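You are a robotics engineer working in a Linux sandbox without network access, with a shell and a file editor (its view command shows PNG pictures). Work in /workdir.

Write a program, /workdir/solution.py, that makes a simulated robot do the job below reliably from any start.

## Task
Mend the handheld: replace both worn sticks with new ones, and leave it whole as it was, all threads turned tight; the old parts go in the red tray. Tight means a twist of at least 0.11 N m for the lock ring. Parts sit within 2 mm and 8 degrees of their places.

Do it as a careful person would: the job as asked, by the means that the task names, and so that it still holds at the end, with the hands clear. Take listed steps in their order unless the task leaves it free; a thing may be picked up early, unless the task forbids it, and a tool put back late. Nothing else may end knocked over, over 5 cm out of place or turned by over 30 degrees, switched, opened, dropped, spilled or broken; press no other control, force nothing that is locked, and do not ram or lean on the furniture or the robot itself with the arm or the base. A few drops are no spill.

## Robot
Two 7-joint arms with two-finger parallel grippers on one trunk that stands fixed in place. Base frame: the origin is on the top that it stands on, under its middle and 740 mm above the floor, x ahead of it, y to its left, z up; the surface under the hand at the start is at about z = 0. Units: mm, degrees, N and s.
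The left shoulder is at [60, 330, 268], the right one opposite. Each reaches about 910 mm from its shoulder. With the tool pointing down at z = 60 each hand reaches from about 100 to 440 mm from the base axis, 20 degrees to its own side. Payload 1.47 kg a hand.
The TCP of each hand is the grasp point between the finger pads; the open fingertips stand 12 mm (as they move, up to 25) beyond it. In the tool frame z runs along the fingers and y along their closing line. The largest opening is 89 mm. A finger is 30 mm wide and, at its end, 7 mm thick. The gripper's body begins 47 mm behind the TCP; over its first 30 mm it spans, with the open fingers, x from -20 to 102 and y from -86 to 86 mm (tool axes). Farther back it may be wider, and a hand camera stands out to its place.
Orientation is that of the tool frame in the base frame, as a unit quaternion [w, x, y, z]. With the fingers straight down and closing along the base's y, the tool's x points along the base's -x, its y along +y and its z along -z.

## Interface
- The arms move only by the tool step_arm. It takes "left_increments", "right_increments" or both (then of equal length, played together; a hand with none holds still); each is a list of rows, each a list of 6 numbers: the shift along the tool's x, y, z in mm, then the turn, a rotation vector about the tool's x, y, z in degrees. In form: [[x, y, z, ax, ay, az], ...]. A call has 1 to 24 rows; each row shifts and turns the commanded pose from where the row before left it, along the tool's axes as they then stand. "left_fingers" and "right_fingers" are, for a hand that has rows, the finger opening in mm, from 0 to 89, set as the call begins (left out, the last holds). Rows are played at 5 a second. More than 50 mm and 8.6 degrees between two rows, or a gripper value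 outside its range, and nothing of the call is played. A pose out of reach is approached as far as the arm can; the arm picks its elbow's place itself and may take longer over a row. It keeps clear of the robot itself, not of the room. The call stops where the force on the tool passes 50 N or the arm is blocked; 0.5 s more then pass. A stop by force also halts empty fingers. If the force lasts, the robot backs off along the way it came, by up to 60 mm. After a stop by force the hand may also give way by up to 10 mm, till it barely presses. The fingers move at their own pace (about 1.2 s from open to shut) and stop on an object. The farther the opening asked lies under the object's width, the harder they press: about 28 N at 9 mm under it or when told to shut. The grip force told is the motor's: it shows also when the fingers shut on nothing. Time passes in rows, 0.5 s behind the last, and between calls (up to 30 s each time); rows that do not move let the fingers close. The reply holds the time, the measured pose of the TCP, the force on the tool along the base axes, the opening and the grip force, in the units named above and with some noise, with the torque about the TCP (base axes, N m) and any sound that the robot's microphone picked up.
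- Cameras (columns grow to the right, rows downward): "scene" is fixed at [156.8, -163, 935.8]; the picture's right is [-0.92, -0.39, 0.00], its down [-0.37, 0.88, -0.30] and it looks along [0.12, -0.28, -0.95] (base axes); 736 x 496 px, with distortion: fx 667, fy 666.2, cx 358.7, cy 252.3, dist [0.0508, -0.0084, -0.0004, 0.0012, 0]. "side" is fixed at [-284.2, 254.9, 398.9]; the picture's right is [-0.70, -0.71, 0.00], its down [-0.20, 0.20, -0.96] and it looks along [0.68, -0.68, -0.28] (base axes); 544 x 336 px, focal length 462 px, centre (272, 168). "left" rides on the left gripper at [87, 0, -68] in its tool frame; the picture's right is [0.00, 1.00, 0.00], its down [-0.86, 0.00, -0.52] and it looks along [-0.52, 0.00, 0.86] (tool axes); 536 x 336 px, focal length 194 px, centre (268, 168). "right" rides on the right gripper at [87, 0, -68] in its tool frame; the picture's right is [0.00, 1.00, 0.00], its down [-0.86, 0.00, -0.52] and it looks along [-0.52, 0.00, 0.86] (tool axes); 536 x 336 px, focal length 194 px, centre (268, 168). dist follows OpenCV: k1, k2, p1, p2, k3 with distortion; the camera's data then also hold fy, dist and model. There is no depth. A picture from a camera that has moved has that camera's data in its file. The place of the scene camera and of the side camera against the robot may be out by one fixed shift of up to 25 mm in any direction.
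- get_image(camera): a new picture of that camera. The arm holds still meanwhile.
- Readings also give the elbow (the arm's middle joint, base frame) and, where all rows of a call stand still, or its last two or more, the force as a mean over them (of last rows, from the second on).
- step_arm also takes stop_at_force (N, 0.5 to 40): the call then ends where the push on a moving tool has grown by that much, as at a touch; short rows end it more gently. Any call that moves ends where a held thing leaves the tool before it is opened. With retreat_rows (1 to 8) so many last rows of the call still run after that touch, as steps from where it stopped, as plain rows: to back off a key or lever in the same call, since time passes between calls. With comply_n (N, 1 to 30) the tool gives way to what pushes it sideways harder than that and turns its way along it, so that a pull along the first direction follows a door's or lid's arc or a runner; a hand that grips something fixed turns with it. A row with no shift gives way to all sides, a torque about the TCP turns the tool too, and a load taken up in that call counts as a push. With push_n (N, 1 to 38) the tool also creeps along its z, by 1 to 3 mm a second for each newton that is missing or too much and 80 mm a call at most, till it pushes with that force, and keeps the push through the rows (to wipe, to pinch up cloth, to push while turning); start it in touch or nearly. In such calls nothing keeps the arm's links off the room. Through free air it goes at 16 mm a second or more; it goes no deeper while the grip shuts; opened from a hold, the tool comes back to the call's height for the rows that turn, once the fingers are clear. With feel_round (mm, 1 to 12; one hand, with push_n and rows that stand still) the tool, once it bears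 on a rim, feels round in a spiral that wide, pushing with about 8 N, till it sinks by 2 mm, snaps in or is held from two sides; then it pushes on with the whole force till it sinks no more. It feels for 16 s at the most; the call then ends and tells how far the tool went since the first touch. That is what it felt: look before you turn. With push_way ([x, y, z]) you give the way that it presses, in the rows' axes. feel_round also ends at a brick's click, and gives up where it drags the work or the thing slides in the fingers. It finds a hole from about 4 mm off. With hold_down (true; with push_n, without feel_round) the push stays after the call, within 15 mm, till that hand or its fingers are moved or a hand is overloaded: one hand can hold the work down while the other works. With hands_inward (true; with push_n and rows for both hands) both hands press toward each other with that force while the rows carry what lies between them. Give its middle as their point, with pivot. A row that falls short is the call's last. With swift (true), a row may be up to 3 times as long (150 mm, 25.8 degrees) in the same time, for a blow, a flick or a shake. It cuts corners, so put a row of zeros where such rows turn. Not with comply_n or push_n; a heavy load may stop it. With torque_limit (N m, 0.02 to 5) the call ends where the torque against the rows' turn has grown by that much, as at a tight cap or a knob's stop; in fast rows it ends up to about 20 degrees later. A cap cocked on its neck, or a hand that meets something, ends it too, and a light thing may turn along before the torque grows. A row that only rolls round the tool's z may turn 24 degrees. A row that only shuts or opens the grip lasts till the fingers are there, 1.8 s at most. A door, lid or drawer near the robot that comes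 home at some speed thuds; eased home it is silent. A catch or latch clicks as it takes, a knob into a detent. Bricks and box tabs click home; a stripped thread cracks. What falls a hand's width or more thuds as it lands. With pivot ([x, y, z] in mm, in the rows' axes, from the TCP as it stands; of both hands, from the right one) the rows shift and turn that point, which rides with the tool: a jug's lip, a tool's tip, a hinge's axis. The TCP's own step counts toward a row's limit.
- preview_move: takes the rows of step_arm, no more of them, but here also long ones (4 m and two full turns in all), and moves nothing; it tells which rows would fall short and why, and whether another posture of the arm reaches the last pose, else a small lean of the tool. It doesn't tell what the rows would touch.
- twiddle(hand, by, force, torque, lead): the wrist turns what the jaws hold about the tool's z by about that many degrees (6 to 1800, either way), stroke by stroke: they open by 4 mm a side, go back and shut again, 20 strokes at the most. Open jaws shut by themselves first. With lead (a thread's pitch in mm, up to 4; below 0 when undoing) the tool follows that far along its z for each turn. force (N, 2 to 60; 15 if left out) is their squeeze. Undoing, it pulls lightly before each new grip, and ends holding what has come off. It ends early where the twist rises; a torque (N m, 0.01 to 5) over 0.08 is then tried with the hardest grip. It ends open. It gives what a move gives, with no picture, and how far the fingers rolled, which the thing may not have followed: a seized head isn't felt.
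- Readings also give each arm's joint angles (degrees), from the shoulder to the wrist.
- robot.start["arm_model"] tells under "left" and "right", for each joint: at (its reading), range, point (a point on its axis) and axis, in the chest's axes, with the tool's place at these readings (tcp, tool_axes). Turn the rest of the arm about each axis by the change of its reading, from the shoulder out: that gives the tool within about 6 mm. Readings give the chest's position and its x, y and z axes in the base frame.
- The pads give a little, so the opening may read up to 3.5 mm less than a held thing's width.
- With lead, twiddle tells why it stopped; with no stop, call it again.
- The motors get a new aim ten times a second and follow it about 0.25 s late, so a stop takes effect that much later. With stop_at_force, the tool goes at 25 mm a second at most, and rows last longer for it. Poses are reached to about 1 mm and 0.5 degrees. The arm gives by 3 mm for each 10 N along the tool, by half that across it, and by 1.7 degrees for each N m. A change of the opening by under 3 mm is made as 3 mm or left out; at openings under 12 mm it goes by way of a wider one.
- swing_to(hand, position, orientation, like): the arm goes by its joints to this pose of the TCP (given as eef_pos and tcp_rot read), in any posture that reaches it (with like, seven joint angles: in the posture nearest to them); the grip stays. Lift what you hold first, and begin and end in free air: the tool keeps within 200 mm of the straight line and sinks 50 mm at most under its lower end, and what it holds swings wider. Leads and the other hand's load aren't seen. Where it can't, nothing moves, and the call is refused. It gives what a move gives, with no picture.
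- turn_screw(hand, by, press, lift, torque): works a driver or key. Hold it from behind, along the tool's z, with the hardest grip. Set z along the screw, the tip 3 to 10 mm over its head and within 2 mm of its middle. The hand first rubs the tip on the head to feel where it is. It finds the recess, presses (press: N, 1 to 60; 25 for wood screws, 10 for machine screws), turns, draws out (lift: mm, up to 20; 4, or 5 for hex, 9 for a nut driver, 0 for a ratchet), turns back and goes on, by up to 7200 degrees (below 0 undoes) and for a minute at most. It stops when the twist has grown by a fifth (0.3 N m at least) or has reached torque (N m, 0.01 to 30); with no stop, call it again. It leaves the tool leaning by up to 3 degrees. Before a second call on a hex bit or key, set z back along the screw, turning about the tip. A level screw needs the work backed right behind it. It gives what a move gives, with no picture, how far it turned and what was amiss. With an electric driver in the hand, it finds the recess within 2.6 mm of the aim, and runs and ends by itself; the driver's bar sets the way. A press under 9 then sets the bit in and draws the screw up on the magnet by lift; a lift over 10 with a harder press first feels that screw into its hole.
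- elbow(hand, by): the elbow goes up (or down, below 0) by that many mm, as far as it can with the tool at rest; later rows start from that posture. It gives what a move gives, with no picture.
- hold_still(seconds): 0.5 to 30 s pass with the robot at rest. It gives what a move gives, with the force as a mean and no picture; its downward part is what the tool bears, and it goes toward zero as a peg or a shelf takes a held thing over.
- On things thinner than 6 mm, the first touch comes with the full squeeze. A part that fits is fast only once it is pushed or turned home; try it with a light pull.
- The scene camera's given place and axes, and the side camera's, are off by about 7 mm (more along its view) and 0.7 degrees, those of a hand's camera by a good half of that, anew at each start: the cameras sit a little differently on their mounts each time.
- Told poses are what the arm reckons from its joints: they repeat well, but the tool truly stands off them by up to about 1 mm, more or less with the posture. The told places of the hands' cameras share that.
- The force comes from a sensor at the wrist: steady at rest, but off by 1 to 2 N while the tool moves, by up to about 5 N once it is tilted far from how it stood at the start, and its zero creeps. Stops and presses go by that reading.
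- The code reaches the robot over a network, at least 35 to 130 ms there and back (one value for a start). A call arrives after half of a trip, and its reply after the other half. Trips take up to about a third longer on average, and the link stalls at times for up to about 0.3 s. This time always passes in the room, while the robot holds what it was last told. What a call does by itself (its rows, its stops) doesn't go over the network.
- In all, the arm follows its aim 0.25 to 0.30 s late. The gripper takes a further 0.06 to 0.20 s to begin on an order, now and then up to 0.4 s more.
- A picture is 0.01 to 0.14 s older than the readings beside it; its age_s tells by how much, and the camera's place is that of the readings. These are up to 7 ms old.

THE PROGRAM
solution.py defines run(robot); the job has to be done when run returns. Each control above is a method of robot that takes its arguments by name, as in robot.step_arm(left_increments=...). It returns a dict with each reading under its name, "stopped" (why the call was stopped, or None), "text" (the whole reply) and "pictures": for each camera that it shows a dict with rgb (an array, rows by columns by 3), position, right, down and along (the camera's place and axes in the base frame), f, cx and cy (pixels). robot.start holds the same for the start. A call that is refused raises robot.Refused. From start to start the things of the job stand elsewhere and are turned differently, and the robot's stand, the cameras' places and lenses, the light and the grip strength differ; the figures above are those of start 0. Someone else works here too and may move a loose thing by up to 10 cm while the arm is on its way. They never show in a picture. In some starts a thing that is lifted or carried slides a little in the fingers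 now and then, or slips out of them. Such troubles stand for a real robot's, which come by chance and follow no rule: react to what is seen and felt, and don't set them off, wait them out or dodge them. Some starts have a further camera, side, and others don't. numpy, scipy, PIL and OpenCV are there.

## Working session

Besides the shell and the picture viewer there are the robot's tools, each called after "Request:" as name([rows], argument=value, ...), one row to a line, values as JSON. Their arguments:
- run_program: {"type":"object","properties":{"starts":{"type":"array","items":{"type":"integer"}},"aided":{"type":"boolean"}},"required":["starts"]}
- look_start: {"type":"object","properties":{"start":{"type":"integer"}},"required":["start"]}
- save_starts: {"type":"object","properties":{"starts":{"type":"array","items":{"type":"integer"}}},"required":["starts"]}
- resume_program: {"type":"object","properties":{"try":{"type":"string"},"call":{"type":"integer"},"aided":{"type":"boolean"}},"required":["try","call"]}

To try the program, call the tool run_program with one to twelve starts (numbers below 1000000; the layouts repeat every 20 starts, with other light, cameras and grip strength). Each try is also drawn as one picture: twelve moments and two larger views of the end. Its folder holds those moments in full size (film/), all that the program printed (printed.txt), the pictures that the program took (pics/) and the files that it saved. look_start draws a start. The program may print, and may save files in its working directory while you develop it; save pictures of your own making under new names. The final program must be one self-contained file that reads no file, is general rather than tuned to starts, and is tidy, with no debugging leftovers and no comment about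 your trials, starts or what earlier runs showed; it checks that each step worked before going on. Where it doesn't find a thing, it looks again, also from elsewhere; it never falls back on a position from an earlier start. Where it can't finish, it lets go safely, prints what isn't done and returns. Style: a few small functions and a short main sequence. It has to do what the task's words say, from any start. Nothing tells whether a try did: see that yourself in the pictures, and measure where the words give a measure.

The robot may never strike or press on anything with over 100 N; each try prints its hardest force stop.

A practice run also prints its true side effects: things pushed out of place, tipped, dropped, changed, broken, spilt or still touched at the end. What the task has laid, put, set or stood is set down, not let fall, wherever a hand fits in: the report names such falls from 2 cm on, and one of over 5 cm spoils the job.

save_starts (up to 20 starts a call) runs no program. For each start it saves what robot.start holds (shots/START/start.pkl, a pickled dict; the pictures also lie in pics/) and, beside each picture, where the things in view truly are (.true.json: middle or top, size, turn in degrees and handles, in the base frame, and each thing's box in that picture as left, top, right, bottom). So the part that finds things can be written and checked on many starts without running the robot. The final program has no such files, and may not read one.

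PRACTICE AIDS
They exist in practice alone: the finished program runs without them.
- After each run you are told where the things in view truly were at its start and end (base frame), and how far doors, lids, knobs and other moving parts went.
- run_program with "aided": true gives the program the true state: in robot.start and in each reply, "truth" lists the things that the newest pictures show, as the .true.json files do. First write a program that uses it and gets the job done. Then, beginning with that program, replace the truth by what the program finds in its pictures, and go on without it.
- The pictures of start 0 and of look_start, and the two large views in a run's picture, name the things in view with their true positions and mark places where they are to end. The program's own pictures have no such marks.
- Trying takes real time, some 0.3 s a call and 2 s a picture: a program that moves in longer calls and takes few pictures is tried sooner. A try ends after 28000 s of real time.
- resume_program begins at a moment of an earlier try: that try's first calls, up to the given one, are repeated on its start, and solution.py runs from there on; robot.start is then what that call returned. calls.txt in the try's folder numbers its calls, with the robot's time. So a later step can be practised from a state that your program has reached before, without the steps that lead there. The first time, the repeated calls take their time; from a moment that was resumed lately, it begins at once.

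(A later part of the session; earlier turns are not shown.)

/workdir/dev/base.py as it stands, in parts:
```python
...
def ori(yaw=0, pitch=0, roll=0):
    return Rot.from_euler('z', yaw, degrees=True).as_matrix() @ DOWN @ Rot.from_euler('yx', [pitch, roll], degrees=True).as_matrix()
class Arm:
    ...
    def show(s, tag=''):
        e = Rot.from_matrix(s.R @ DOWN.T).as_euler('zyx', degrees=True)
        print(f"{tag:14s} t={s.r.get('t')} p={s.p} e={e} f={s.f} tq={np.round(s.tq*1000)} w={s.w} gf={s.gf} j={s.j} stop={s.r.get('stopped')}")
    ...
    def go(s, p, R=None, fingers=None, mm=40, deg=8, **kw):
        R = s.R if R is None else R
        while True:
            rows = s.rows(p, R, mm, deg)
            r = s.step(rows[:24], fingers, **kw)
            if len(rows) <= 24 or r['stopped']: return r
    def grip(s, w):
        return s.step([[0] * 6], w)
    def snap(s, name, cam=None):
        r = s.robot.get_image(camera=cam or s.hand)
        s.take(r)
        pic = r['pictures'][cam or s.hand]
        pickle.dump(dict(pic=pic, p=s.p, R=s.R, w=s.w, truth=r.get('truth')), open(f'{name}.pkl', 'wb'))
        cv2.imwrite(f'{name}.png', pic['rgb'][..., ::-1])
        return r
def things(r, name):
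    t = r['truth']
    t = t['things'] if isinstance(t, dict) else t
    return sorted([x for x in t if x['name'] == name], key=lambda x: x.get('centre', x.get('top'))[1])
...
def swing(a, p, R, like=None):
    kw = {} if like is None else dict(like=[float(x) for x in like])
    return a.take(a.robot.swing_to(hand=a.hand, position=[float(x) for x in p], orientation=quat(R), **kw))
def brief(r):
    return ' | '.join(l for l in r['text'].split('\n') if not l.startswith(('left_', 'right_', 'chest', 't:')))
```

View /workdir/v/a.png

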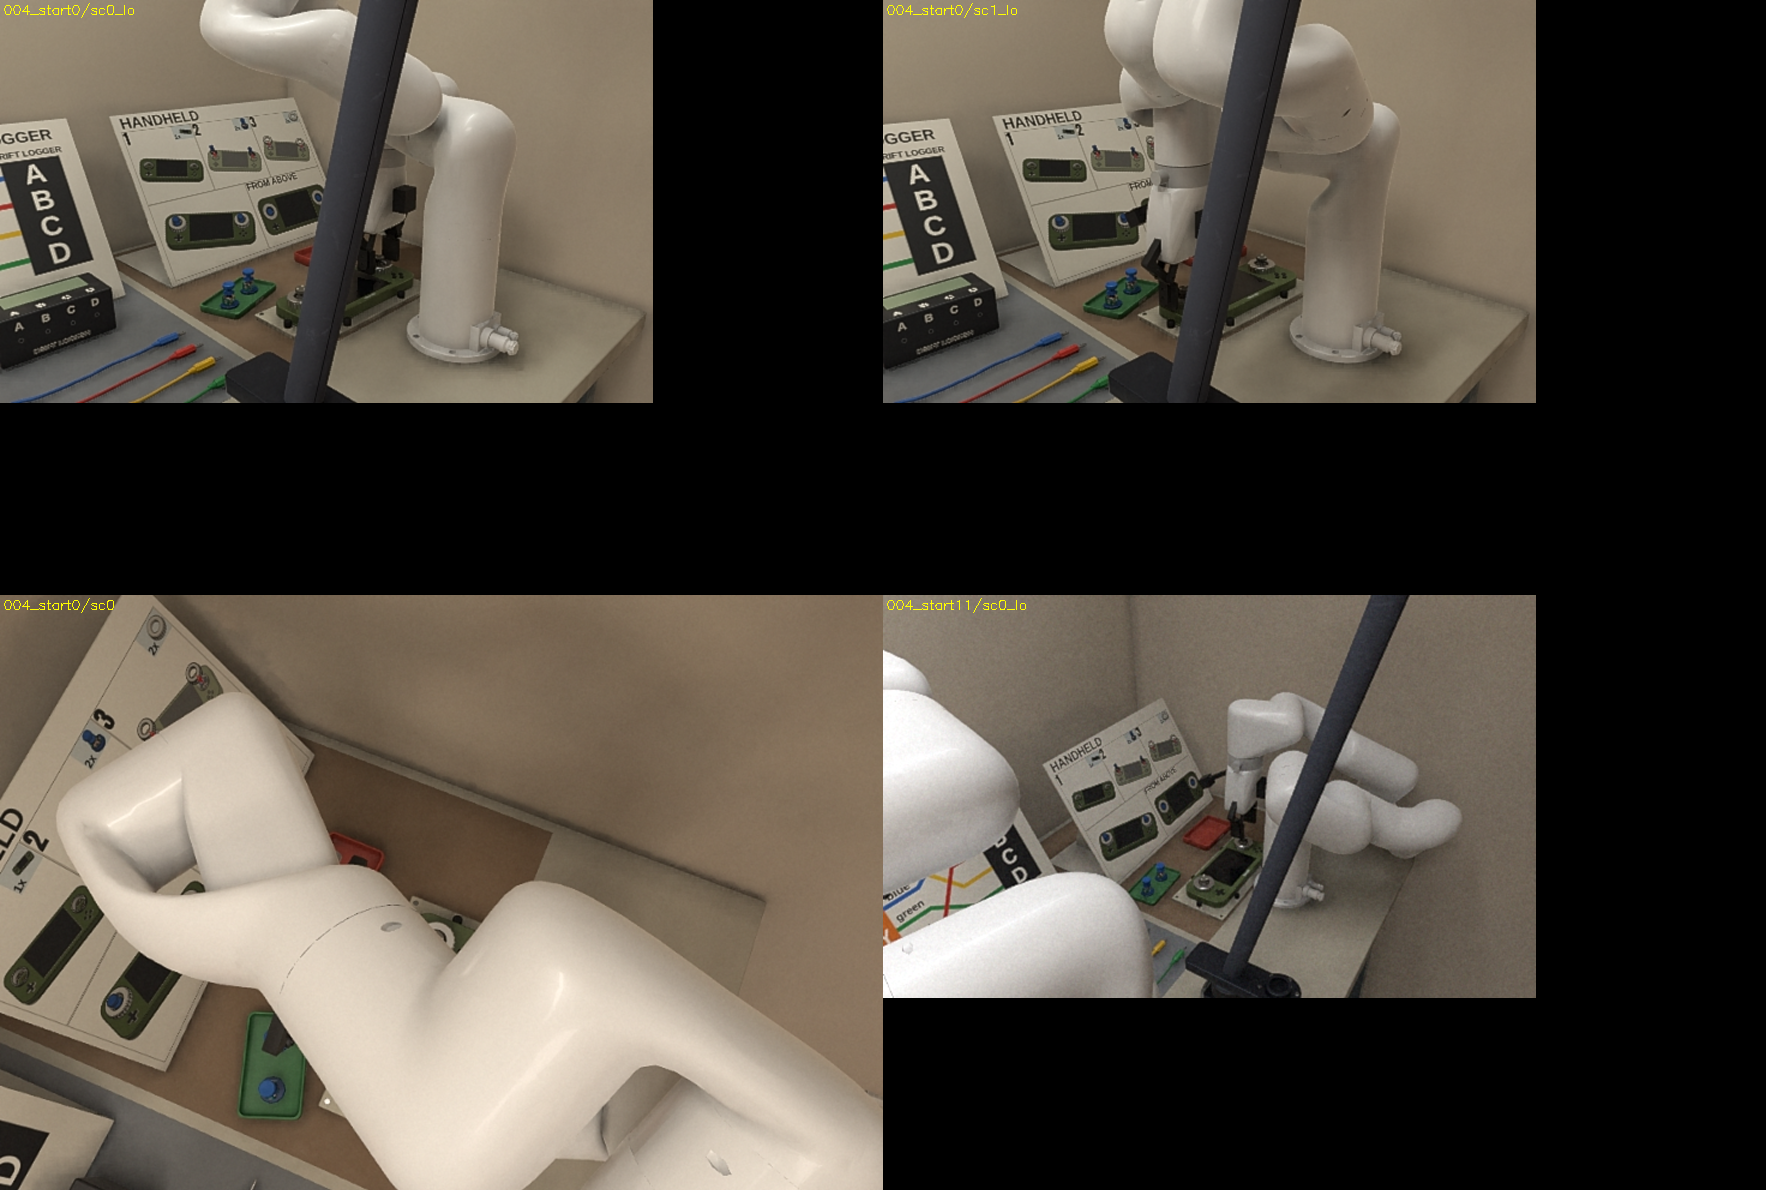

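```bash
cd /workdir; cat > dev/plan.py <<'EOF'
WORK_POSTURE = np.array([-70.0, -35.0, 58.0, 138.0, -148.0, -68.0, -30.0])
HAND_BALLS = np.array([[0, 0, -140, 55], [0, 60, -55, 35], [0, -60, -55, 35], [87, 0, -68, 30], [0, 25, 5, 25], [0, -25, 5, 25]], float)

def forward(start, q):
    """Joint points, TCP and tool axes of the right arm for each row of joint angles."""
    model, chest = start['arm_model']['right'], np.array(start['chest position'])
    turn, shift, points = np.tile(np.eye(3), (len(q), 1, 1)), np.tile(chest, (len(q), 1)), []
    for i, (point, axis) in enumerate(zip(np.array(model['point']), np.array(model['axis']))):
        points.append(turn @ point + shift)
        turn = turn @ Rot.from_rotvec(np.outer(q[:, i] - model['at'][i], axis), degrees=True).as_matrix()
        shift = points[-1] - turn @ point
    return np.stack(points, 1), turn @ model['tcp'] + shift, turn @ np.array(model['tool_axes']).T

def off_segment(points, a, b):
    t = np.clip(((points - a) * (b - a)).sum(-1) / ((b - a) ** 2).sum(-1), 0, 1)
    return np.linalg.norm(points - a - t[..., None] * (b - a), axis=-1)

def clearances(start, q):
    joints, tcp, axes = forward(start, q)
    shoulder, elbow, wrist = joints[:, 1:2], joints[:, 3:4], joints[:, 4:5]
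    hand = tcp[:, None] + HAND_BALLS[:, :3] @ axes.transpose(0, 2, 1)
    balls = np.concatenate([elbow, (elbow + wrist) / 2, wrist, hand], 1)
    radii = np.r_[135, 110, 100, HAND_BALLS[:, 3]]
    x, y, z = balls.transpose(2, 0, 1)
    leaflet = np.maximum(z - 270, 0.81 * (355 - x) + 0.59 * z)
    trunk = off_segment(balls, np.array([20.0, 0, 0]), np.array([-120.0, 0, 900])) - 15
    room = np.stack([y + 495, 120 - y, 645 - x, z - 90, leaflet, trunk], 1) - radii
    own = np.minimum(off_segment(hand, shoulder, joints[:, 2:3]), off_segment(hand, shoulder, shoulder * [1, 1, 0]))
    return np.hstack([room.reshape(len(q), -1), own - 70 - radii[3:]])

def plan_posture(start, q0, rng):
    limits = np.array(start['arm_model']['right']['range'])
    least = np.minimum(clearances(start, q0[None])[0] - 3, 15)
    best, score = None, -np.inf
    vias = np.linspace(q0, WORK_POSTURE, 5)
    for k in range(1500):
        trial = vias.copy()
        trial[1:-1] = np.clip(trial[1:-1] + rng.normal(0, rng.choice([4, 15, 40]), (3, 7)) * (rng.random((3, 7)) < 0.3) * (k > 0), limits[:, 0] + 10, limits[:, 1] - 10)
        path = np.concatenate([np.linspace(a, b, 12) for a, b in zip(trial, trial[1:])])
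        short = np.maximum(least - clearances(start, path), 0)
        value = -short.max(1).sum() - short.max() * 10 - 0.02 * np.linalg.norm(np.diff(trial, axis=0), axis=1).sum()
        if value > score: vias, score, worst = trial, value, short.max()
    return vias, worst
EOF
cat > dev/tplan.py <<'EOF'
import pickle,time,glob,sys
exec(open('dev/base.py').read()); exec(open('dev/plan.py').read())
st=pickle.load(open('shots/0/start.pkl','rb'))
J,t,R=forward(st,WORK_POSTURE[None]); print(J[0,3],J[0,4],t,R, clearances(st,WORK_POSTURE[None]).min())
for s in map(int,sys.argv[1:]):
    st=pickle.load(open(f'shots/{s}/start.pkl','rb'))
    t0=time.time(); v,w=plan_posture(st,np.array(st['right_joint angles']),np.random.default_rng(0))
    print(s,round(w,1),round(time.time()-t0,1),np.linalg.norm(np.diff(v,axis=0),axis=1).sum().round(), v[1:-1].round().tolist())
EOF
python3 dev/tplan.py 0 1 3 11 13 23 30 31 33
```

```text
[  52.17 -178.29  523.97] [ 362.98 -321.35  445.15] [[ 290.78 -277.74  201.1 ]] [[[-1.    0.03 -0.03]
  [ 0.03  1.    0.02]
  [ 0.03  0.01 -1.  ]]] 55.40890444678632
0 0.0 0.7 300.0 [[-57.0, -58.0, 42.0, 121.0, -6.0, 72.0, 111.0], [-59.0, -53.0, 49.0, 124.0, -63.0, 21.0, 59.0], [-60.0, -50.0, 51.0, 128.0, -96.0, -12.0, 23.0]]
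1 0.0 0.7 301.0 [[-42.0, -61.0, 35.0, 122.0, -9.0, 65.0, 107.0], [-53.0, -53.0, 42.0, 126.0, -57.0, 19.0, 58.0], [-60.0, -47.0, 47.0, 133.0, -102.0, -22.0, 16.0]]
3 0.0 0.7 292.0 [[-52.0, -30.0, 51.0, 123.0, -8.0, 58.0, 109.0], [-55.0, -34.0, 36.0, 130.0, -72.0, 3.0, 47.0], [-66.0, -37.0, 47.0, 131.0, -120.0, -38.0, -2.0]]
11 0.0 0.7 329.0 [[83.0, -28.0, -55.0, 106.0, -50.0, 66.0, -136.0], [24.0, -32.0, -5.0, 120.0, -85.0, 16.0, -96.0], [-33.0, -33.0, 37.0, 132.0, -128.0, -36.0, -56.0]]
13 0.0 0.7 295.0 [[-43.0, -29.0, 41.0, 132.0, -13.0, 52.0, 130.0], [-53.0, -34.0, 43.0, 131.0, -68.0, 7.0, 63.0], [-60.0, -37.0, 54.0, 132.0, -114.0, -40.0, 7.0]]
23 0.0 0.7 291.0 [[-55.0, -21.0, 49.0, 107.0, -15.0, 57.0, 125.0], [-70.0, -41.0, 41.0, 115.0, -78.0, 1.0, 52.0], [-73.0, -41.0, 41.0, 118.0, -96.0, -15.0, 32.0]]
30 0.0 0.7 284.0 [[-58.0, -31.0, 55.0, 131.0, -9.0, 46.0, 121.0], [-57.0, -41.0, 50.0, 138.0, -61.0, -4.0, 65.0], [-57.0, -42.0, 55.0, 134.0, -103.0, -39.0, 19.0]]
31 0.0 0.7 282.0 [[21.0, -30.0, -17.0, 130.0, -52.0, 40.0, -129.0], [-9.0, -32.0, 8.0, 133.0, -84.0, 4.0, -96.0], [-40.0, -33.0, 33.0, 135.0, -116.0, -32.0, -63.0]]
33 0.0 0.7 449.0 [[74.0, 9.0, -56.0, 117.0, 15.0, 105.0, 113.0], [34.0, -13.0, 8.0, 99.0, -31.0, 46.0, 79.0], [4.0, -24.0, 15.0, 102.0, -61.0, 18.0, 49.0]]
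```

Request:
save_starts(starts=[51,71,91,111,131,151,171,53,73,93,113,133,153,173,43,63,41,58,59,50])

```text
shots/51: start.pkl, pics/000_scene.true.json, pics/000_right.true.json, pics/000_left.true.json, pics/000_side.true.json
shots/71: start.pkl, pics/000_scene.true.json, pics/000_right.true.json, pics/000_left.true.json, pics/000_side.true.json
shots/91: start.pkl, pics/000_scene.true.json, pics/000_right.true.json, pics/000_left.true.json, pics/000_side.true.json
shots/111: start.pkl, pics/000_scene.true.json, pics/000_right.true.json, pics/000_left.true.json, pics/000_side.true.json
shots/131: start.pkl, pics/000_scene.true.json, pics/000_right.true.json, pics/000_left.true.json, pics/000_side.true.json
shots/151: start.pkl, pics/000_scene.true.json, pics/000_right.true.json, pics/000_left.true.json, pics/000_side.true.json
shots/171: start.pkl, pics/000_scene.true.json, pics/000_right.true.json, pics/000_left.true.json, pics/000_side.true.json
shots/53: start.pkl, pics/000_scene.true.json, pics/000_right.true.json, pics/000_left.true.json, pics/000_side.true.json
shots/73: start.pkl, pics/000_scene.true.json, pics/000_right.true.json, pics/000_left.true.json, pics/000_side.true.json
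shots/93: start.pkl, pics/000_scene.true.json, pics/000_right.true.json, pics/000_left.true.json, pics/000_side.true.json
start 113: the simulator could not run this start; take another
shots/133: start.pkl, pics/000_scene.true.json, pics/000_right.true.json, pics/000_left.true.json, pics/000_side.true.json
start 153: the simulator could not run this start; take another
shots/173: start.pkl, pics/000_scene.true.json, pics/000_right.true.json, pics/000_left.true.json, pics/000_side.true.json
shots/43: start.pkl, pics/000_scene.true.json, pics/000_right.true.json, pics/000_left.true.json, pics/000_side.true.json
shots/63: start.pkl, pics/000_scene.true.json, pics/000_right.true.json, pics/000_left.true.json, pics/000_side.true.json
shots/41: start.pkl, pics/000_scene.true.json, pics/000_right.true.json, pics/000_left.true.json, pics/000_side.true.json
shots/58: start.pkl, pics/000_scene.true.json, pics/000_right.true.json, pics/000_left.true.json, pics/000_side.true.json
shots/59: start.pkl, pics/000_scene.true.json, pics/000_right.true.json, pics/000_left.true.json, pics/000_side.true.json
shots/50: start.pkl, pics/000_scene.true.json, pics/000_right.true.json, pics/000_left.true.json, pics/000_side.true.json
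```

```bash
cd /workdir; python3 -c "
import pickle
for k in [51, 71, 91, 111, 131, 151, 171, 53, 73, 93, 133, 173, 43, 63, 41, 58, 59, 50]:
    d=pickle.load(open(f'shots/{k}/start.pkl','rb'))
    print(k,d['right_eef_pos'],d['right_joint angles'],d['left_eef_pos'],d['left_joint angles'],list(d['pictures'])[3:])
"; python3 dev/tplan.py 51 71 91 111 131 151 171 53 73 93 133 173 43 63 41 58 59 50 | cut -c1-20 | tr '\n' ' '
cat > dev/e4.py <<'EOF'
def to_work(a):
    robot = a.robot
    l = Arm(robot, 'left')
    l.go([l.p[0] - 30, l.p[1], 350]); l.go([330, 300, 350]); l.show('left')
    a.grip(58)
    vias, worst = plan_posture(robot.start, a.j, np.random.default_rng(0))
    _, tcps, axes = forward(robot.start, vias)
    for q, p, R in list(zip(vias, tcps, axes))[1:]:
        r = swing(a, p, R, q); a.show('via'); print(q, brief(r))
def run(robot):
    a = Arm(robot)
    rings = [np.array(t['centre']) for t in things(robot.start, 'lock ring')]
    to_work(a)
    a.snap('ov')
    a.go([300, -280, 180], ori(-90)); a.show('y-90'); a.snap('ov90')
    for i, c in enumerate(rings):
        a.go([c[0] + 40, c[1], 110], ori(-90), fingers=60); a.show('pre')
        a.go([c[0] + 40, c[1], 110], ori(-175)); a.show('pre'); a.snap(f'ring{i}_hi')
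        a.go([c[0], c[1], 90], ori(-175)); a.show('pre')
        r = a.go([c[0], c[1], 55]); a.show('low'); print(brief(r)); a.snap(f'ring{i}_lo')
        for sg in (1, -1):
            r = robot.preview_move(right_increments=[[0, 0, 0, 0, 0, 10 * sg]] * 24); print(sg, r['text'][:60], r['text'][-200:])
        a.go([c[0], c[1], 90])
        a.go([c[0] + 40, c[1], 110])
        a.go([c[0] + 40, c[1], 110], ori(-90)); a.show('back')
    print(brief(a.r))
EOF
cat dev/base.py dev/plan.py dev/e4.py > solution.py
```

```text
51 [434.1, -329.9, 313.2] [58.8, -32.2, -45.5, 122.3, -22.6, 82.2, -158.8] [384.7, -74.4, 313.8] [43.6, 7.8, 8.4, 93.5, -1.1, 78.7, -127.9] ['side']
71 [549.9, -330.4, 227.0] [103.9, -30.6, -91.1, 110.8, -32.5, 71.6, -156.0] [460.2, -47.8, 227.0] [39.4, 15.5, 4.4, 97.5, -1.3, 67.0, -135.8] ['side']
91 [549.8, -330.3, 331.9] [104.2, -29.8, -84.2, 96.0, -29.7, 87.6, -157.7] [387.7, -54.0, 331.6] [44.1, 5.1, 5.7, 93.8, -0.6, 81.1, -130.1] ['side']
111 [549.8, -330.0, 336.0] [104.9, -31.7, -83.1, 95.1, -31.4, 89.2, -156.5] [389.5, -41.3, 335.6] [41.6, 3.5, 7.1, 95.1, -0.4, 81.4, -131.3] ['side']
131 [434.1, -330.3, 227.1] [-38.0, -22.4, 34.3, 135.3, 13.8, 64.1, 168.1] [457.4, -67.2, 226.6] [45.8, 17.8, -0.9, 94.4, 0.3, 67.9, -135.3] ['side']
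151 [433.9, -330.1, 297.2] [-61.2, -33.8, 47.9, 124.6, 24.7, 80.5, 157.1] [516.7, -3.5, 297.2] [19.7, 18.5, 20.4, 83.1, -6.4, 79.6, -139.8] ['side']
171 [550.0, -330.2, 350.5] [105.2, -28.6, -84.6, 92.7, -28.6, 90.1, -158.6] [463.0, -7.3, 350.4] [34.4, 9.9, 6.3, 84.9, -1.1, 85.3, -139.4] ['side']
53 [433.8, -329.6, 256.3] [-28.1, -21.7, 24.8, 131.7, 9.6, 68.4, 171.5] [458.2, -59.9, 255.8] [45.1, 16.2, -0.8, 91.8, 0.2, 72.1, -135.7] ['side']
73 [549.1, -329.9, 320.8] [-102.2, -21.8, 88.6, 98.5, 22.0, 82.6, 163.3] [462.6, -16.3, 321.6] [27.6, 10.7, 14.8, 88.9, -2.7, 80.7, -137.4] ['side']
93 [549.7, -330.0, 293.6] [-101.9, -24.7, 88.1, 102.7, 25.2, 79.2, 160.9] [387.1, -60.3, 294.2] [41.2, 6.0, 9.4, 98.9, -1.1, 75.3, -129.3] ['side']
133 [434.0, -330.0, 252.2] [86.7, 70.2, -120.9, 126.8, 55.2, 100.5, 130.9] [461.1, -38.0, 252.5] [29.9, 14.0, 14.3, 95.9, -3.7, 70.7, -134.9] ['side']
173 [433.6, -330.0, 226.3] [88.6, 69.7, -117.8, 130.1, 56.6, 96.5, 131.5] [459.4, -53.6, 227.0] [38.1, 16.3, 6.6, 96.5, -2.1, 67.4, -134.8] ['side']
43 [393.0, -425.1, 313.6] [-60.1, -32.7, 33.8, 127.0, 17.7, 81.4, 146.5] [388.6, -42.7, 304.1] [44.2, 3.5, 4.5, 100.3, -0.3, 76.3, -131.2] ['side']
63 [347.7, -405.4, 335.4] [-50.7, -40.1, 24.3, 130.2, 15.6, 87.5, 147.9] [462.7, -2.5, 301.1] [30.2, 8.6, 10.3, 94.6, -1.6, 76.9, -139.3] ['side']
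41 [352.3, -374.1, 356.3] [-55.2, -42.9, 29.5, 126.0, 19.6, 93.0, 148.3] [462.9, -0.1, 282.3] [28.7, 8.5, 11.5, 97.9, -1.7, 73.8, -139.3] ['side']
58 [253.1, -387.8, 273.5] [-54.9, -65.2, 22.5, 151.2, 20.5, 91.9, 135.8] [461.8, -22.1, 354.9] [33.1, 12.1, 9.6, 81.2, -2.0, 86.8, -137.5] ['side']
59 [258.6, -384.7, 334.9] [-54.4, -59.9, 19.7, 139.5, 17.2, 98.5, 138.6] [456.2, -77.1, 250.8] [41.6, 18.4, 5.0, 89.6, -1.6, 71.9, -133.2] ['side']
50 [399.5, -466.7, 337.8] [-56.9, -25.3, 27.5, 120.1, 11.4, 82.7, 146.8] [388.0, -50.0, 306.9] [41.4, 4.6, 8.2, 98.6, -0.6, 77.0, -130.3] ['side']
[  52.17 -178.29  52   [ 0.03  1.    0.02   [ 0.03  0.01 -1.   51 0.0 0.7 287.0 [[2 71 0.0 0.7 321.0 [[7 91 0.0 0.7 329.0 [[7 111 0.0 0.7 329.0 [[ 131 0.0 0.7 293.0 [[ 151 0.0 0.7 300.0 [[ 171 0.0 0.7 332.0 [[ 53 0.0 0.7 296.0 [[- 73 0.0 0.7 333.0 [[- 93 0.0 0.7 354.0 [[- 133 0.0 0.7 448.0 [[ 173 0.0 0.7 445.0 [[ 43 0.0 0.7 291.0 [[- 63 0.0 0.8 294.0 [[- 41 0.0 0.7 298.0 [[- 58 0.0 0.7 296.0 [[- 59 0.0 0.7 299.0 [[- 50 0.0 0.7 292.0 [[- 
```

Request:
run_program(starts=[11,33], aided=true)

```text
start 11: the program crashed; ended at 12 s after 7 calls; force stops 0; side effects: none; picture: runs/007_start11/film.png
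truly, at the start (base frame, mm): new stick middle [295.0, -164.0, 22.0], turned -86.0 degrees; new stick middle [299.0, -218.0, 22.0], turned -86.0 degrees; lock ring middle [192.0, -221.0, 33.0], turned -90.0 degrees; lock ring middle [192.0, -389.0, 33.0], turned -90.0 degrees; worn stick middle [190.0, -221.0, 32.0], turned -90.0 degrees; worn stick middle [190.0, -389.0, 32.0], turned -90.0 degrees; red tray top [301.0, -410.0, 4.0], turned -90.0 degrees; leaflet middle [464.0, -340.0, 133.0], turned -88.0 degrees; wiring chart middle [536.0, 135.0, 133.0], turned -90.0 degrees; drift logger middle [388.0, 52.0, 33.0], turned -90.0 degrees; stick jig middle [388.0, 218.0, 45.0], turned -90.0 degrees; blue plug middle [270.0, -55.0, 6.0], turned -180.0 degrees; red plug middle [227.0, -55.0, 6.0], turned -180.0 degrees; green tray middle [299.0, -191.0, 6.0], turned -86.0 degrees; red tray middle [301.0, -410.0, 9.0], turned -90.0 degrees; yellow plug middle [184.0, -55.0, 6.0], turned -180.0 degrees
truly, at the end (base frame, mm): new stick middle [295.0, -164.0, 22.0], turned -86.0 degrees; new stick middle [299.0, -218.0, 22.0], turned -86.0 degrees; lock ring middle [192.0, -221.0, 33.0], turned -90.0 degrees; lock ring middle [192.0, -389.0, 33.0], turned -90.0 degrees; worn stick middle [190.0, -221.0, 32.0], turned -90.0 degrees; worn stick middle [190.0, -389.0, 32.0], turned -90.0 degrees; red tray top [301.0, -410.0, 4.0], turned -90.0 degrees; leaflet middle [464.0, -340.0, 133.0], turned -88.0 degrees; stick jig middle [388.0, 218.0, 45.0], turned -90.0 degrees; green tray middle [299.0, -191.0, 6.0], turned -86.0 degrees; drift logger middle [388.0, 52.0, 33.0], turned -90.0 degrees; blue plug middle [270.0, -55.0, 6.0], turned -180.0 degrees; wiring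 chart middle [536.0, 135.0, 133.0], turned -90.0 degrees; red plug middle [227.0, -55.0, 6.0], turned -180.0 degrees; yellow plug middle [184.0, -55.0, 6.0], turned -180.0 degrees; handheld middle [180.0, -305.0, 20.0], turned -90.0 degrees
left           t=4.2 p=[331.3 299.7 350.7] e=[-0.11 -0.    0.11] f=[0.  0.1 0. ] tq=[-20.   0. -10.] w=88.8 gf=0.1 j=[  19.8  -40.4   -8.6  130.8   -5.7   89.3 -166.8] stop=None
via            t=7.8 p=[ 590.2 -277.3  449.1] e=[ -9.55 -35.2   -9.55] f=[-0.5  0.   0.6] tq=[ 30. -20.  20.] w=58.0 gf=0.2 j=[  80.4  -26.1  -53.6  106.   -47.3   64.5 -137.7] stop=None
[  83.02  -28.07  -54.51  106.09  -49.85   65.72 -136.41] 
via            t=9.7 p=[ 523.7 -179.9  644.2] e=[ 81.52 -86.81  83.87] f=[-1.  -0.9  0.4] tq=[  0.  50. 130.] w=58.0 gf=0.0 j=[ 23.1 -32.   -4.6 119.8 -83.8  16.1 -96.5] stop=None
[ 24.08 -31.96  -5.32 119.73 -84.79  16.17 -96.12] 
via            t=11.6 p=[ 440.1 -144.6  318.8] e=[ 38.78 -43.91  20.56] f=[-0.6 -0.9  0.5] tq=[ 60. -10.  40.] w=58.0 gf=0.1 j=[ -31.2  -32.9   35.7  132.5 -128.6  -35.6  -55.1] stop=None
[ -32.68  -33.4    36.63  132.47 -127.62  -36.21  -55.74] 
Traceback (most recent call last):
  File "solution.py", line 118, in run
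    to_work(a)
    ~~~~~~~^^^
  File "solution.py", line 114, in to_work
    r = swing(a, p, R, q); a.show('via'); print(q, brief(r))
  File "solution.py", line 60, in swing
    return a.take(a.robot.swing_to(hand=a.hand, position=[float(x) for x in p], orientation=quat(R), **kw))
                  ~~~~~~~~~~~~~~~~^^^^^^^^^^^^^^^^^^^^^^^^^^^^^^^^^^^^^^^^^^^^^^^^^^^^^^^^^^^^^^^^^^^^^^^^
Refused: it found no way there; nothing moved

start 33: the program crashed; ended at 12 s after 7 calls; force stops 0; side effects: none; picture: runs/007_start33/film.png
truly, at the start (base frame, mm): new stick middle [305.0, -76.0, 22.0], turned -93.0 degrees; new stick middle [302.0, -130.0, 22.0], turned -93.0 degrees; lock ring middle [192.0, -121.0, 33.0], turned -90.0 degrees; lock ring middle [192.0, -289.0, 33.0], turned -90.0 degrees; worn stick middle [190.0, -121.0, 32.0], turned -90.0 degrees; worn stick middle [190.0, -289.0, 32.0], turned -90.0 degrees; red tray top [289.0, -251.0, 4.0], turned -80.0 degrees; leaflet middle [475.0, -247.0, 133.0], turned -86.0 degrees; green tray middle [305.0, -103.0, 6.0], turned -93.0 degrees; red tray middle [289.0, -251.0, 9.0], turned -80.0 degrees; drift logger middle [388.0, 152.0, 33.0], turned -90.0 degrees; blue plug middle [270.0, 45.0, 6.0], turned -180.0 degrees; red plug middle [227.0, 45.0, 6.0], turned -180.0 degrees; wiring chart middle [536.0, 235.0, 133.0], turned -90.0 degrees; handheld middle [180.0, -205.0, 20.0], turned -90.0 degrees; yellow plug middle [184.0, 45.0, 6.0], turned -180.0 degrees
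truly, at the end (base frame, mm): new stick middle [305.0, -76.0, 22.0], turned -93.0 degrees; new stick middle [302.0, -130.0, 22.0], turned -93.0 degrees; lock ring middle [192.0, -121.0, 33.0], turned -90.0 degrees; lock ring middle [192.0, -289.0, 33.0], turned -90.0 degrees; worn stick middle [190.0, -121.0, 32.0], turned -90.0 degrees; worn stick middle [190.0, -289.0, 32.0], turned -90.0 degrees; red tray top [289.0, -251.0, 4.0], turned -80.0 degrees; stick jig middle [388.0, 318.0, 45.0], turned -90.0 degrees; wiring chart middle [536.0, 235.0, 133.0], turned -90.0 degrees; drift logger middle [388.0, 152.0, 33.0], turned -90.0 degrees; blue plug middle [270.0, 45.0, 6.0], turned -180.0 degrees; red plug middle [227.0, 45.0, 6.0], turned -180.0 degrees
left           t=4.7 p=[330.7 299.6 351.8] e=[ 0.  0. -0.] f=[0.2 0.1 0. ] tq=[-30.  30.  10.] w=88.8 gf=0.1 j=[  29.6  -41.8  -14.8  130.5   -9.8   90.3 -161.6] stop=None
via            t=8.9 p=[ 309.3 -192.9  229.2] e=[79.9  50.41  1.08] f=[-1.   1.7 -0.3] tq=[-160.  -60.  200.] w=58.1 gf=0.0 j=[ 67.    7.7 -52.7 116.5  16.6 108.6 109.3] stop=None
[ 70.24   8.56 -56.26 116.41  17.06 108.92 108.58] 
via            t=10.8 p=[526.1 -72.2 558.8] e=[154.52 -56.99   4.26] f=[-0.5 -2.4  1. ] tq=[220.  80. 320.] w=58.1 gf=0.1 j=[ 28.9 -17.7   7.5 105.8 -37.   46.8  79.5] stop=None
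[ 27.91 -18.12   8.13 106.27 -36.37  46.19  79.18] 
via            t=12.2 p=[ 493.8 -111.6  766.7] e=[ -9.34 -81.89 156.82] f=[-1.8 -3.6  2.3] tq=[-40. 360. 550.] w=58.1 gf=0.0 j=[ -0.8 -28.3  20.  102.9 -60.1  17.   52.7] stop=None
[  0.41 -28.21  19.4  102.92 -61.88  17.56  54.02] 
Traceback (most recent call last):
  File "solution.py", line 118, in run
    to_work(a)
    ~~~~~~~^^^
  File "solution.py", line 114, in to_work
    r = swing(a, p, R, q); a.show('via'); print(q, brief(r))
  File "solution.py", line 60, in swing
    return a.take(a.robot.swing_to(hand=a.hand, position=[float(x) for x in p], orientation=quat(R), **kw))
                  ~~~~~~~~~~~~~~~~^^^^^^^^^^^^^^^^^^^^^^^^^^^^^^^^^^^^^^^^^^^^^^^^^^^^^^^^^^^^^^^^^^^^^^^^
Refused: it found no way there; nothing moved
```

```bash
cd /workdir; cat runs/007_start11/calls.txt; cat > dev/e5.py <<'EOF'
def run(robot):
    a = Arm(robot); a.show('start')
    st = pickle.load(open('/workdir/shots/11/start.pkl', 'rb'))
    print('arm_model' in robot.start)
    q0 = a.j.copy()
    path = np.linspace(q0, WORK_POSTURE, 9)
    _, tcps, axes = forward(st, path)
    print(tcps)
    for q, p, R in list(zip(path, tcps, axes))[1:]:
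        try:
            r = swing(a, p, R, q); a.show('via'); print(q, brief(r))
        except robot.Refused as e:
            print(q, p, 'refused', e)
    a.snap('ov')
EOF
cat dev/base.py dev/plan.py dev/e5.py > solution.py
```

```text
1 1.0 s step_arm
2 4.2 s step_arm
3 5.6 s step_arm
4 7.8 s swing_to
5 9.7 s swing_to
6 11.6 s swing_to
```

Request:
resume_program(try="007_start11", call=6, aided=true)

```text
start 11: the program ran to its end; ended at 18 s after 9 calls; force stops 0; side effects: none; picture: runs/008_start11/film.png
truly, at the start (base frame, mm): new stick middle [295.0, -164.0, 22.0], turned -86.0 degrees; new stick middle [299.0, -218.0, 22.0], turned -86.0 degrees; lock ring middle [192.0, -221.0, 33.0], turned -90.0 degrees; lock ring middle [192.0, -389.0, 33.0], turned -90.0 degrees; worn stick middle [190.0, -221.0, 32.0], turned -90.0 degrees; worn stick middle [190.0, -389.0, 32.0], turned -90.0 degrees; red tray top [301.0, -410.0, 4.0], turned -90.0 degrees; leaflet middle [464.0, -340.0, 133.0], turned -88.0 degrees; wiring chart middle [536.0, 135.0, 133.0], turned -90.0 degrees; drift logger middle [388.0, 52.0, 33.0], turned -90.0 degrees; stick jig middle [388.0, 218.0, 45.0], turned -90.0 degrees; blue plug middle [270.0, -55.0, 6.0], turned -180.0 degrees; red plug middle [227.0, -55.0, 6.0], turned -180.0 degrees; green tray middle [299.0, -191.0, 6.0], turned -86.0 degrees; red tray middle [301.0, -410.0, 9.0], turned -90.0 degrees; yellow plug middle [184.0, -55.0, 6.0], turned -180.0 degrees
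truly, at the end (base frame, mm): new stick middle [295.0, -164.0, 22.0], turned -86.0 degrees; new stick middle [299.0, -218.0, 22.0], turned -86.0 degrees; lock ring middle [192.0, -221.0, 33.0], turned -90.0 degrees; lock ring middle [192.0, -389.0, 33.0], turned -90.0 degrees; worn stick middle [190.0, -221.0, 32.0], turned -90.0 degrees; worn stick middle [190.0, -389.0, 32.0], turned -90.0 degrees; red tray top [301.0, -410.0, 4.0], turned -90.0 degrees; leaflet middle [464.0, -340.0, 133.0], turned -88.0 degrees; green tray middle [299.0, -191.0, 6.0], turned -86.0 degrees; handheld middle [180.0, -305.0, 20.0], turned -90.0 degrees; red tray middle [301.0, -410.0, 9.0], turned -90.0 degrees; blue plug middle [270.0, -55.0, 6.0], turned -180.0 degrees; red plug middle [227.0, -55.0, 6.0], turned -180.0 degrees; yellow plug middle [184.0, -55.0, 6.0], turned -180.0 degrees; stick jig middle [388.0, 218.0, 45.0], turned -90.0 degrees; green plug middle [141.0, -55.0, 6.0], turned -180.0 degrees
start          t=11.6 p=[ 440.2 -144.5  318.8] e=[ 38.78 -43.91  20.56] f=[-0.6 -0.9  0.5] tq=[ 60. -10.  40.] w=58.0 gf=0.0 j=[ -31.2  -32.9   35.7  132.5 -128.6  -35.6  -55.1] stop=None
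True
[[ 440.15 -144.41  319.04]
 [ 428.07 -161.96  296.01]
 [ 413.84 -180.16  274.71]
 [ 397.48 -198.54  255.51]
 [ 379.11 -216.65  238.76]
 [ 358.93 -234.03  224.73]
 [ 337.27 -250.27  213.65]
 [ 314.51 -264.98  205.68]
 [ 291.13 -277.87  200.91]]
via            t=12.5 p=[ 428.2 -162.4  296. ] e=[ 33.46 -39.38  16.45] f=[-0.5 -0.8  0.2] tq=[ 80. -30.  40.] w=58.0 gf=0.2 j=[ -35.   -32.7   37.8  133.3 -131.7  -39.   -51.5] stop=None
[ -36.05  -33.16   38.49  133.19 -131.03  -39.65  -51.96] 
via            t=13.4 p=[ 414.  -180.1  274.7] e=[ 28.26 -34.24  12.44] f=[ 0.2 -0.2  0.4] tq=[20. 50. 10.] w=58.0 gf=0.0 j=[ -39.3  -32.4   40.6  133.5 -135.2  -42.9  -47.1] stop=None
[ -40.9   -33.42   41.28  133.88 -133.45  -43.7   -48.83] 
via            t=14.4 p=[ 397.1 -198.5  255.8] e=[ 23.31 -29.1    9.27] f=[-0.2 -0.2  0.3] tq=[ 20. -10.   0.] w=58.0 gf=0.1 j=[ -44.3  -33.2   43.3  134.5 -136.9  -47.1  -44.7] stop=None
[ -45.75  -33.69   44.06  134.56 -135.88  -47.75  -45.69] 
via            t=15.3 p=[ 379.  -216.8  238.6] e=[ 18.04 -23.18   6.57] f=[-0.1 -0.1  0.3] tq=[10. 10.  0.] w=58.0 gf=0.0 j=[ -48.4  -32.5   45.8  134.9 -140.3  -50.8  -40.5] stop=None
[ -50.6   -33.95   46.85  135.25 -138.3   -51.8   -42.55] 
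via            t=16.2 p=[ 358.4 -233.8  224.3] e=[ 13.49 -17.3    4.63] f=[-0.1  0.3  0.3] tq=[-30.  20. -30.] w=58.0 gf=0.0 j=[ -53.5  -32.9   48.6  135.9 -142.   -54.9  -38.1] stop=None
[ -55.45  -34.21   49.64  135.94 -140.72  -55.85  -39.41] 
via            t=17.1 p=[ 336.7 -249.9  213.4] e=[  8.32 -11.08   2.66] f=[-0.2  0.2  0. ] tq=[-20. -30.   0.] w=58.0 gf=0.0 j=[ -58.8  -33.4   51.9  136.5 -144.4  -59.2  -34.7] stop=None
[ -60.3   -34.48   52.42  136.62 -143.15  -59.9   -36.27] 
via            t=18.0 p=[ 314.7 -265.2  205.5] e=[ 3.39 -4.77  1.52] f=[ 0.  -0.1 -0.2] tq=[20.  0.  0.] w=58.0 gf=0.1 j=[ -62.8  -32.6   54.4  136.9 -147.6  -62.7  -30.5] stop=None
[ -65.15  -34.74   55.21  137.31 -145.57  -63.95  -33.14] 
[ -70.  -35.   58.  138. -148.  -68.  -30.] [ 291.13 -277.87  200.91] refused it found no way there; nothing moved
```

```bash
cd /workdir; python3 - <<'EOF'
s=open('dev/plan.py').read()
s=s.replace("[-70.0, -35.0, 58.0, 138.0, -148.0, -68.0, -30.0]","[110.0, 35.0, -122.0, 138.0, -148.0, -68.0, -30.0]")
s=s.replace("shoulder * [1, 1, 0]))","shoulder * [1, 1, 0])) \n    own = np.minimum(own, np.linalg.norm(hand - shoulder, axis=-1) - 90)")
open('dev/plan.py','w').write(s)
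EOF
python3 dev/tplan.py 0 1 2 3 7 11 13 23 30 31 33 58 73 93 171
cat dev/base.py dev/plan.py dev/e4.py > solution.py
```

```text
[  52.12 -178.22  523.91] [ 362.92 -321.29  445.08] [[ 290.7  -277.71  201.03]] [[[-1.    0.03 -0.03]
  [ 0.03  1.    0.02]
  [ 0.03  0.01 -1.  ]]] -34.61618709935644
0 38.0 0.7 416.0 [[-32.0, -44.0, 23.0, 123.0, 2.0, 57.0, 93.0], [31.0, -7.0, -14.0, 104.0, -50.0, -33.0, 26.0], [69.0, 10.0, -59.0, 100.0, -76.0, -54.0, 2.0]]
1 0.0 0.7 402.0 [[-30.0, -44.0, 33.0, 144.0, 3.0, 55.0, 111.0], [59.0, 7.0, -36.0, 132.0, -72.0, -42.0, 0.0], [87.0, 12.0, -75.0, 136.0, -104.0, -49.0, -16.0]]
2 0.0 0.8 396.0 [[-19.0, -46.0, 31.0, 148.0, -1.0, 48.0, 110.0], [44.0, 3.0, -29.0, 132.0, -80.0, -40.0, 33.0], [71.0, 21.0, -72.0, 135.0, -112.0, -62.0, 2.0]]
3 49.6 0.7 398.0 [[-27.0, -27.0, 30.0, 107.0, -5.0, 54.0, 112.0], [48.0, -6.0, -30.0, 82.0, -59.0, -18.0, 51.0], [73.0, 4.0, -61.0, 83.0, -77.0, -32.0, 27.0]]
7 0.0 0.7 394.0 [[-46.0, -60.0, 24.0, 149.0, 12.0, 84.0, 131.0], [17.0, -20.0, 11.0, 141.0, -40.0, 0.0, 84.0], [60.0, 5.0, -56.0, 144.0, -96.0, -53.0, 29.0]]
11 49.3 0.7 303.0 [[124.0, 17.0, -90.0, 78.0, -33.0, 68.0, -114.0], [118.0, 27.0, -108.0, 73.0, -45.0, 29.0, -87.0], [124.0, 28.0, -125.0, 74.0, -84.0, -7.0, -55.0]]
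13 49.4 0.7 406.0 [[-14.0, -25.0, 25.0, 107.0, -5.0, 45.0, 153.0], [53.0, -2.0, -39.0, 83.0, -54.0, -43.0, 76.0], [76.0, 4.0, -64.0, 82.0, -72.0, -50.0, 56.0]]
23 49.2 0.7 410.0 [[-26.0, -28.0, 27.0, 102.0, -17.0, 26.0, 118.0], [13.0, -7.0, -11.0, 86.0, -44.0, -21.0, 72.0], [64.0, 9.0, -63.0, 73.0, -87.0, -41.0, 21.0]]
30 49.4 0.7 407.0 [[-36.0, -27.0, 43.0, 133.0, -15.0, 28.0, 134.0], [-2.0, -16.0, 18.0, 137.0, -30.0, -12.0, 112.0], [26.0, -10.0, -14.0, 118.0, -43.0, -47.0, 82.0]]
31 49.4 0.7 312.0 [[72.0, -22.0, -31.0, 110.0, -26.0, 41.0, -129.0], [96.0, -3.0, -69.0, 81.0, -67.0, -13.0, -75.0], [96.0, 7.0, -84.0, 72.0, -80.0, -27.0, -56.0]]
33 49.4 0.7 328.0 [[92.0, 60.0, -121.0, 123.0, 41.0, 79.0, 129.0], [106.0, 45.0, -135.0, 101.0, -27.0, 20.0, 74.0], [120.0, 37.0, -135.0, 104.0, -68.0, -14.0, 41.0]]
58 0.0 0.7 402.0 [[-17.0, -47.0, 26.0, 124.0, -13.0, 46.0, 100.0], [29.0, -3.0, -18.0, 124.0, -79.0, -38.0, 37.0], [85.0, 18.0, -92.0, 128.0, -128.0, -64.0, -8.0]]
73 49.4 0.7 523.0 [[-69.0, -37.0, 70.0, 89.0, 20.0, 97.0, 124.0], [20.0, -7.0, 8.0, 104.0, -27.0, -31.0, 51.0], [69.0, 10.0, -48.0, 132.0, -17.0, -57.0, 63.0]]
93 49.5 0.7 461.0 [[-69.0, -23.0, 82.0, 96.0, 18.0, 63.0, 151.0], [14.0, -5.0, 20.0, 83.0, -10.0, -4.0, 103.0], [75.0, 2.0, -59.0, 104.0, -53.0, -40.0, 63.0]]
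171 49.3 0.7 369.0 [[114.0, -18.0, -69.0, 109.0, -41.0, 57.0, -147.0], [122.0, 2.0, -105.0, 129.0, -46.0, -51.0, -78.0], [118.0, 29.0, -121.0, 82.0, -74.0, -27.0, -28.0]]
```

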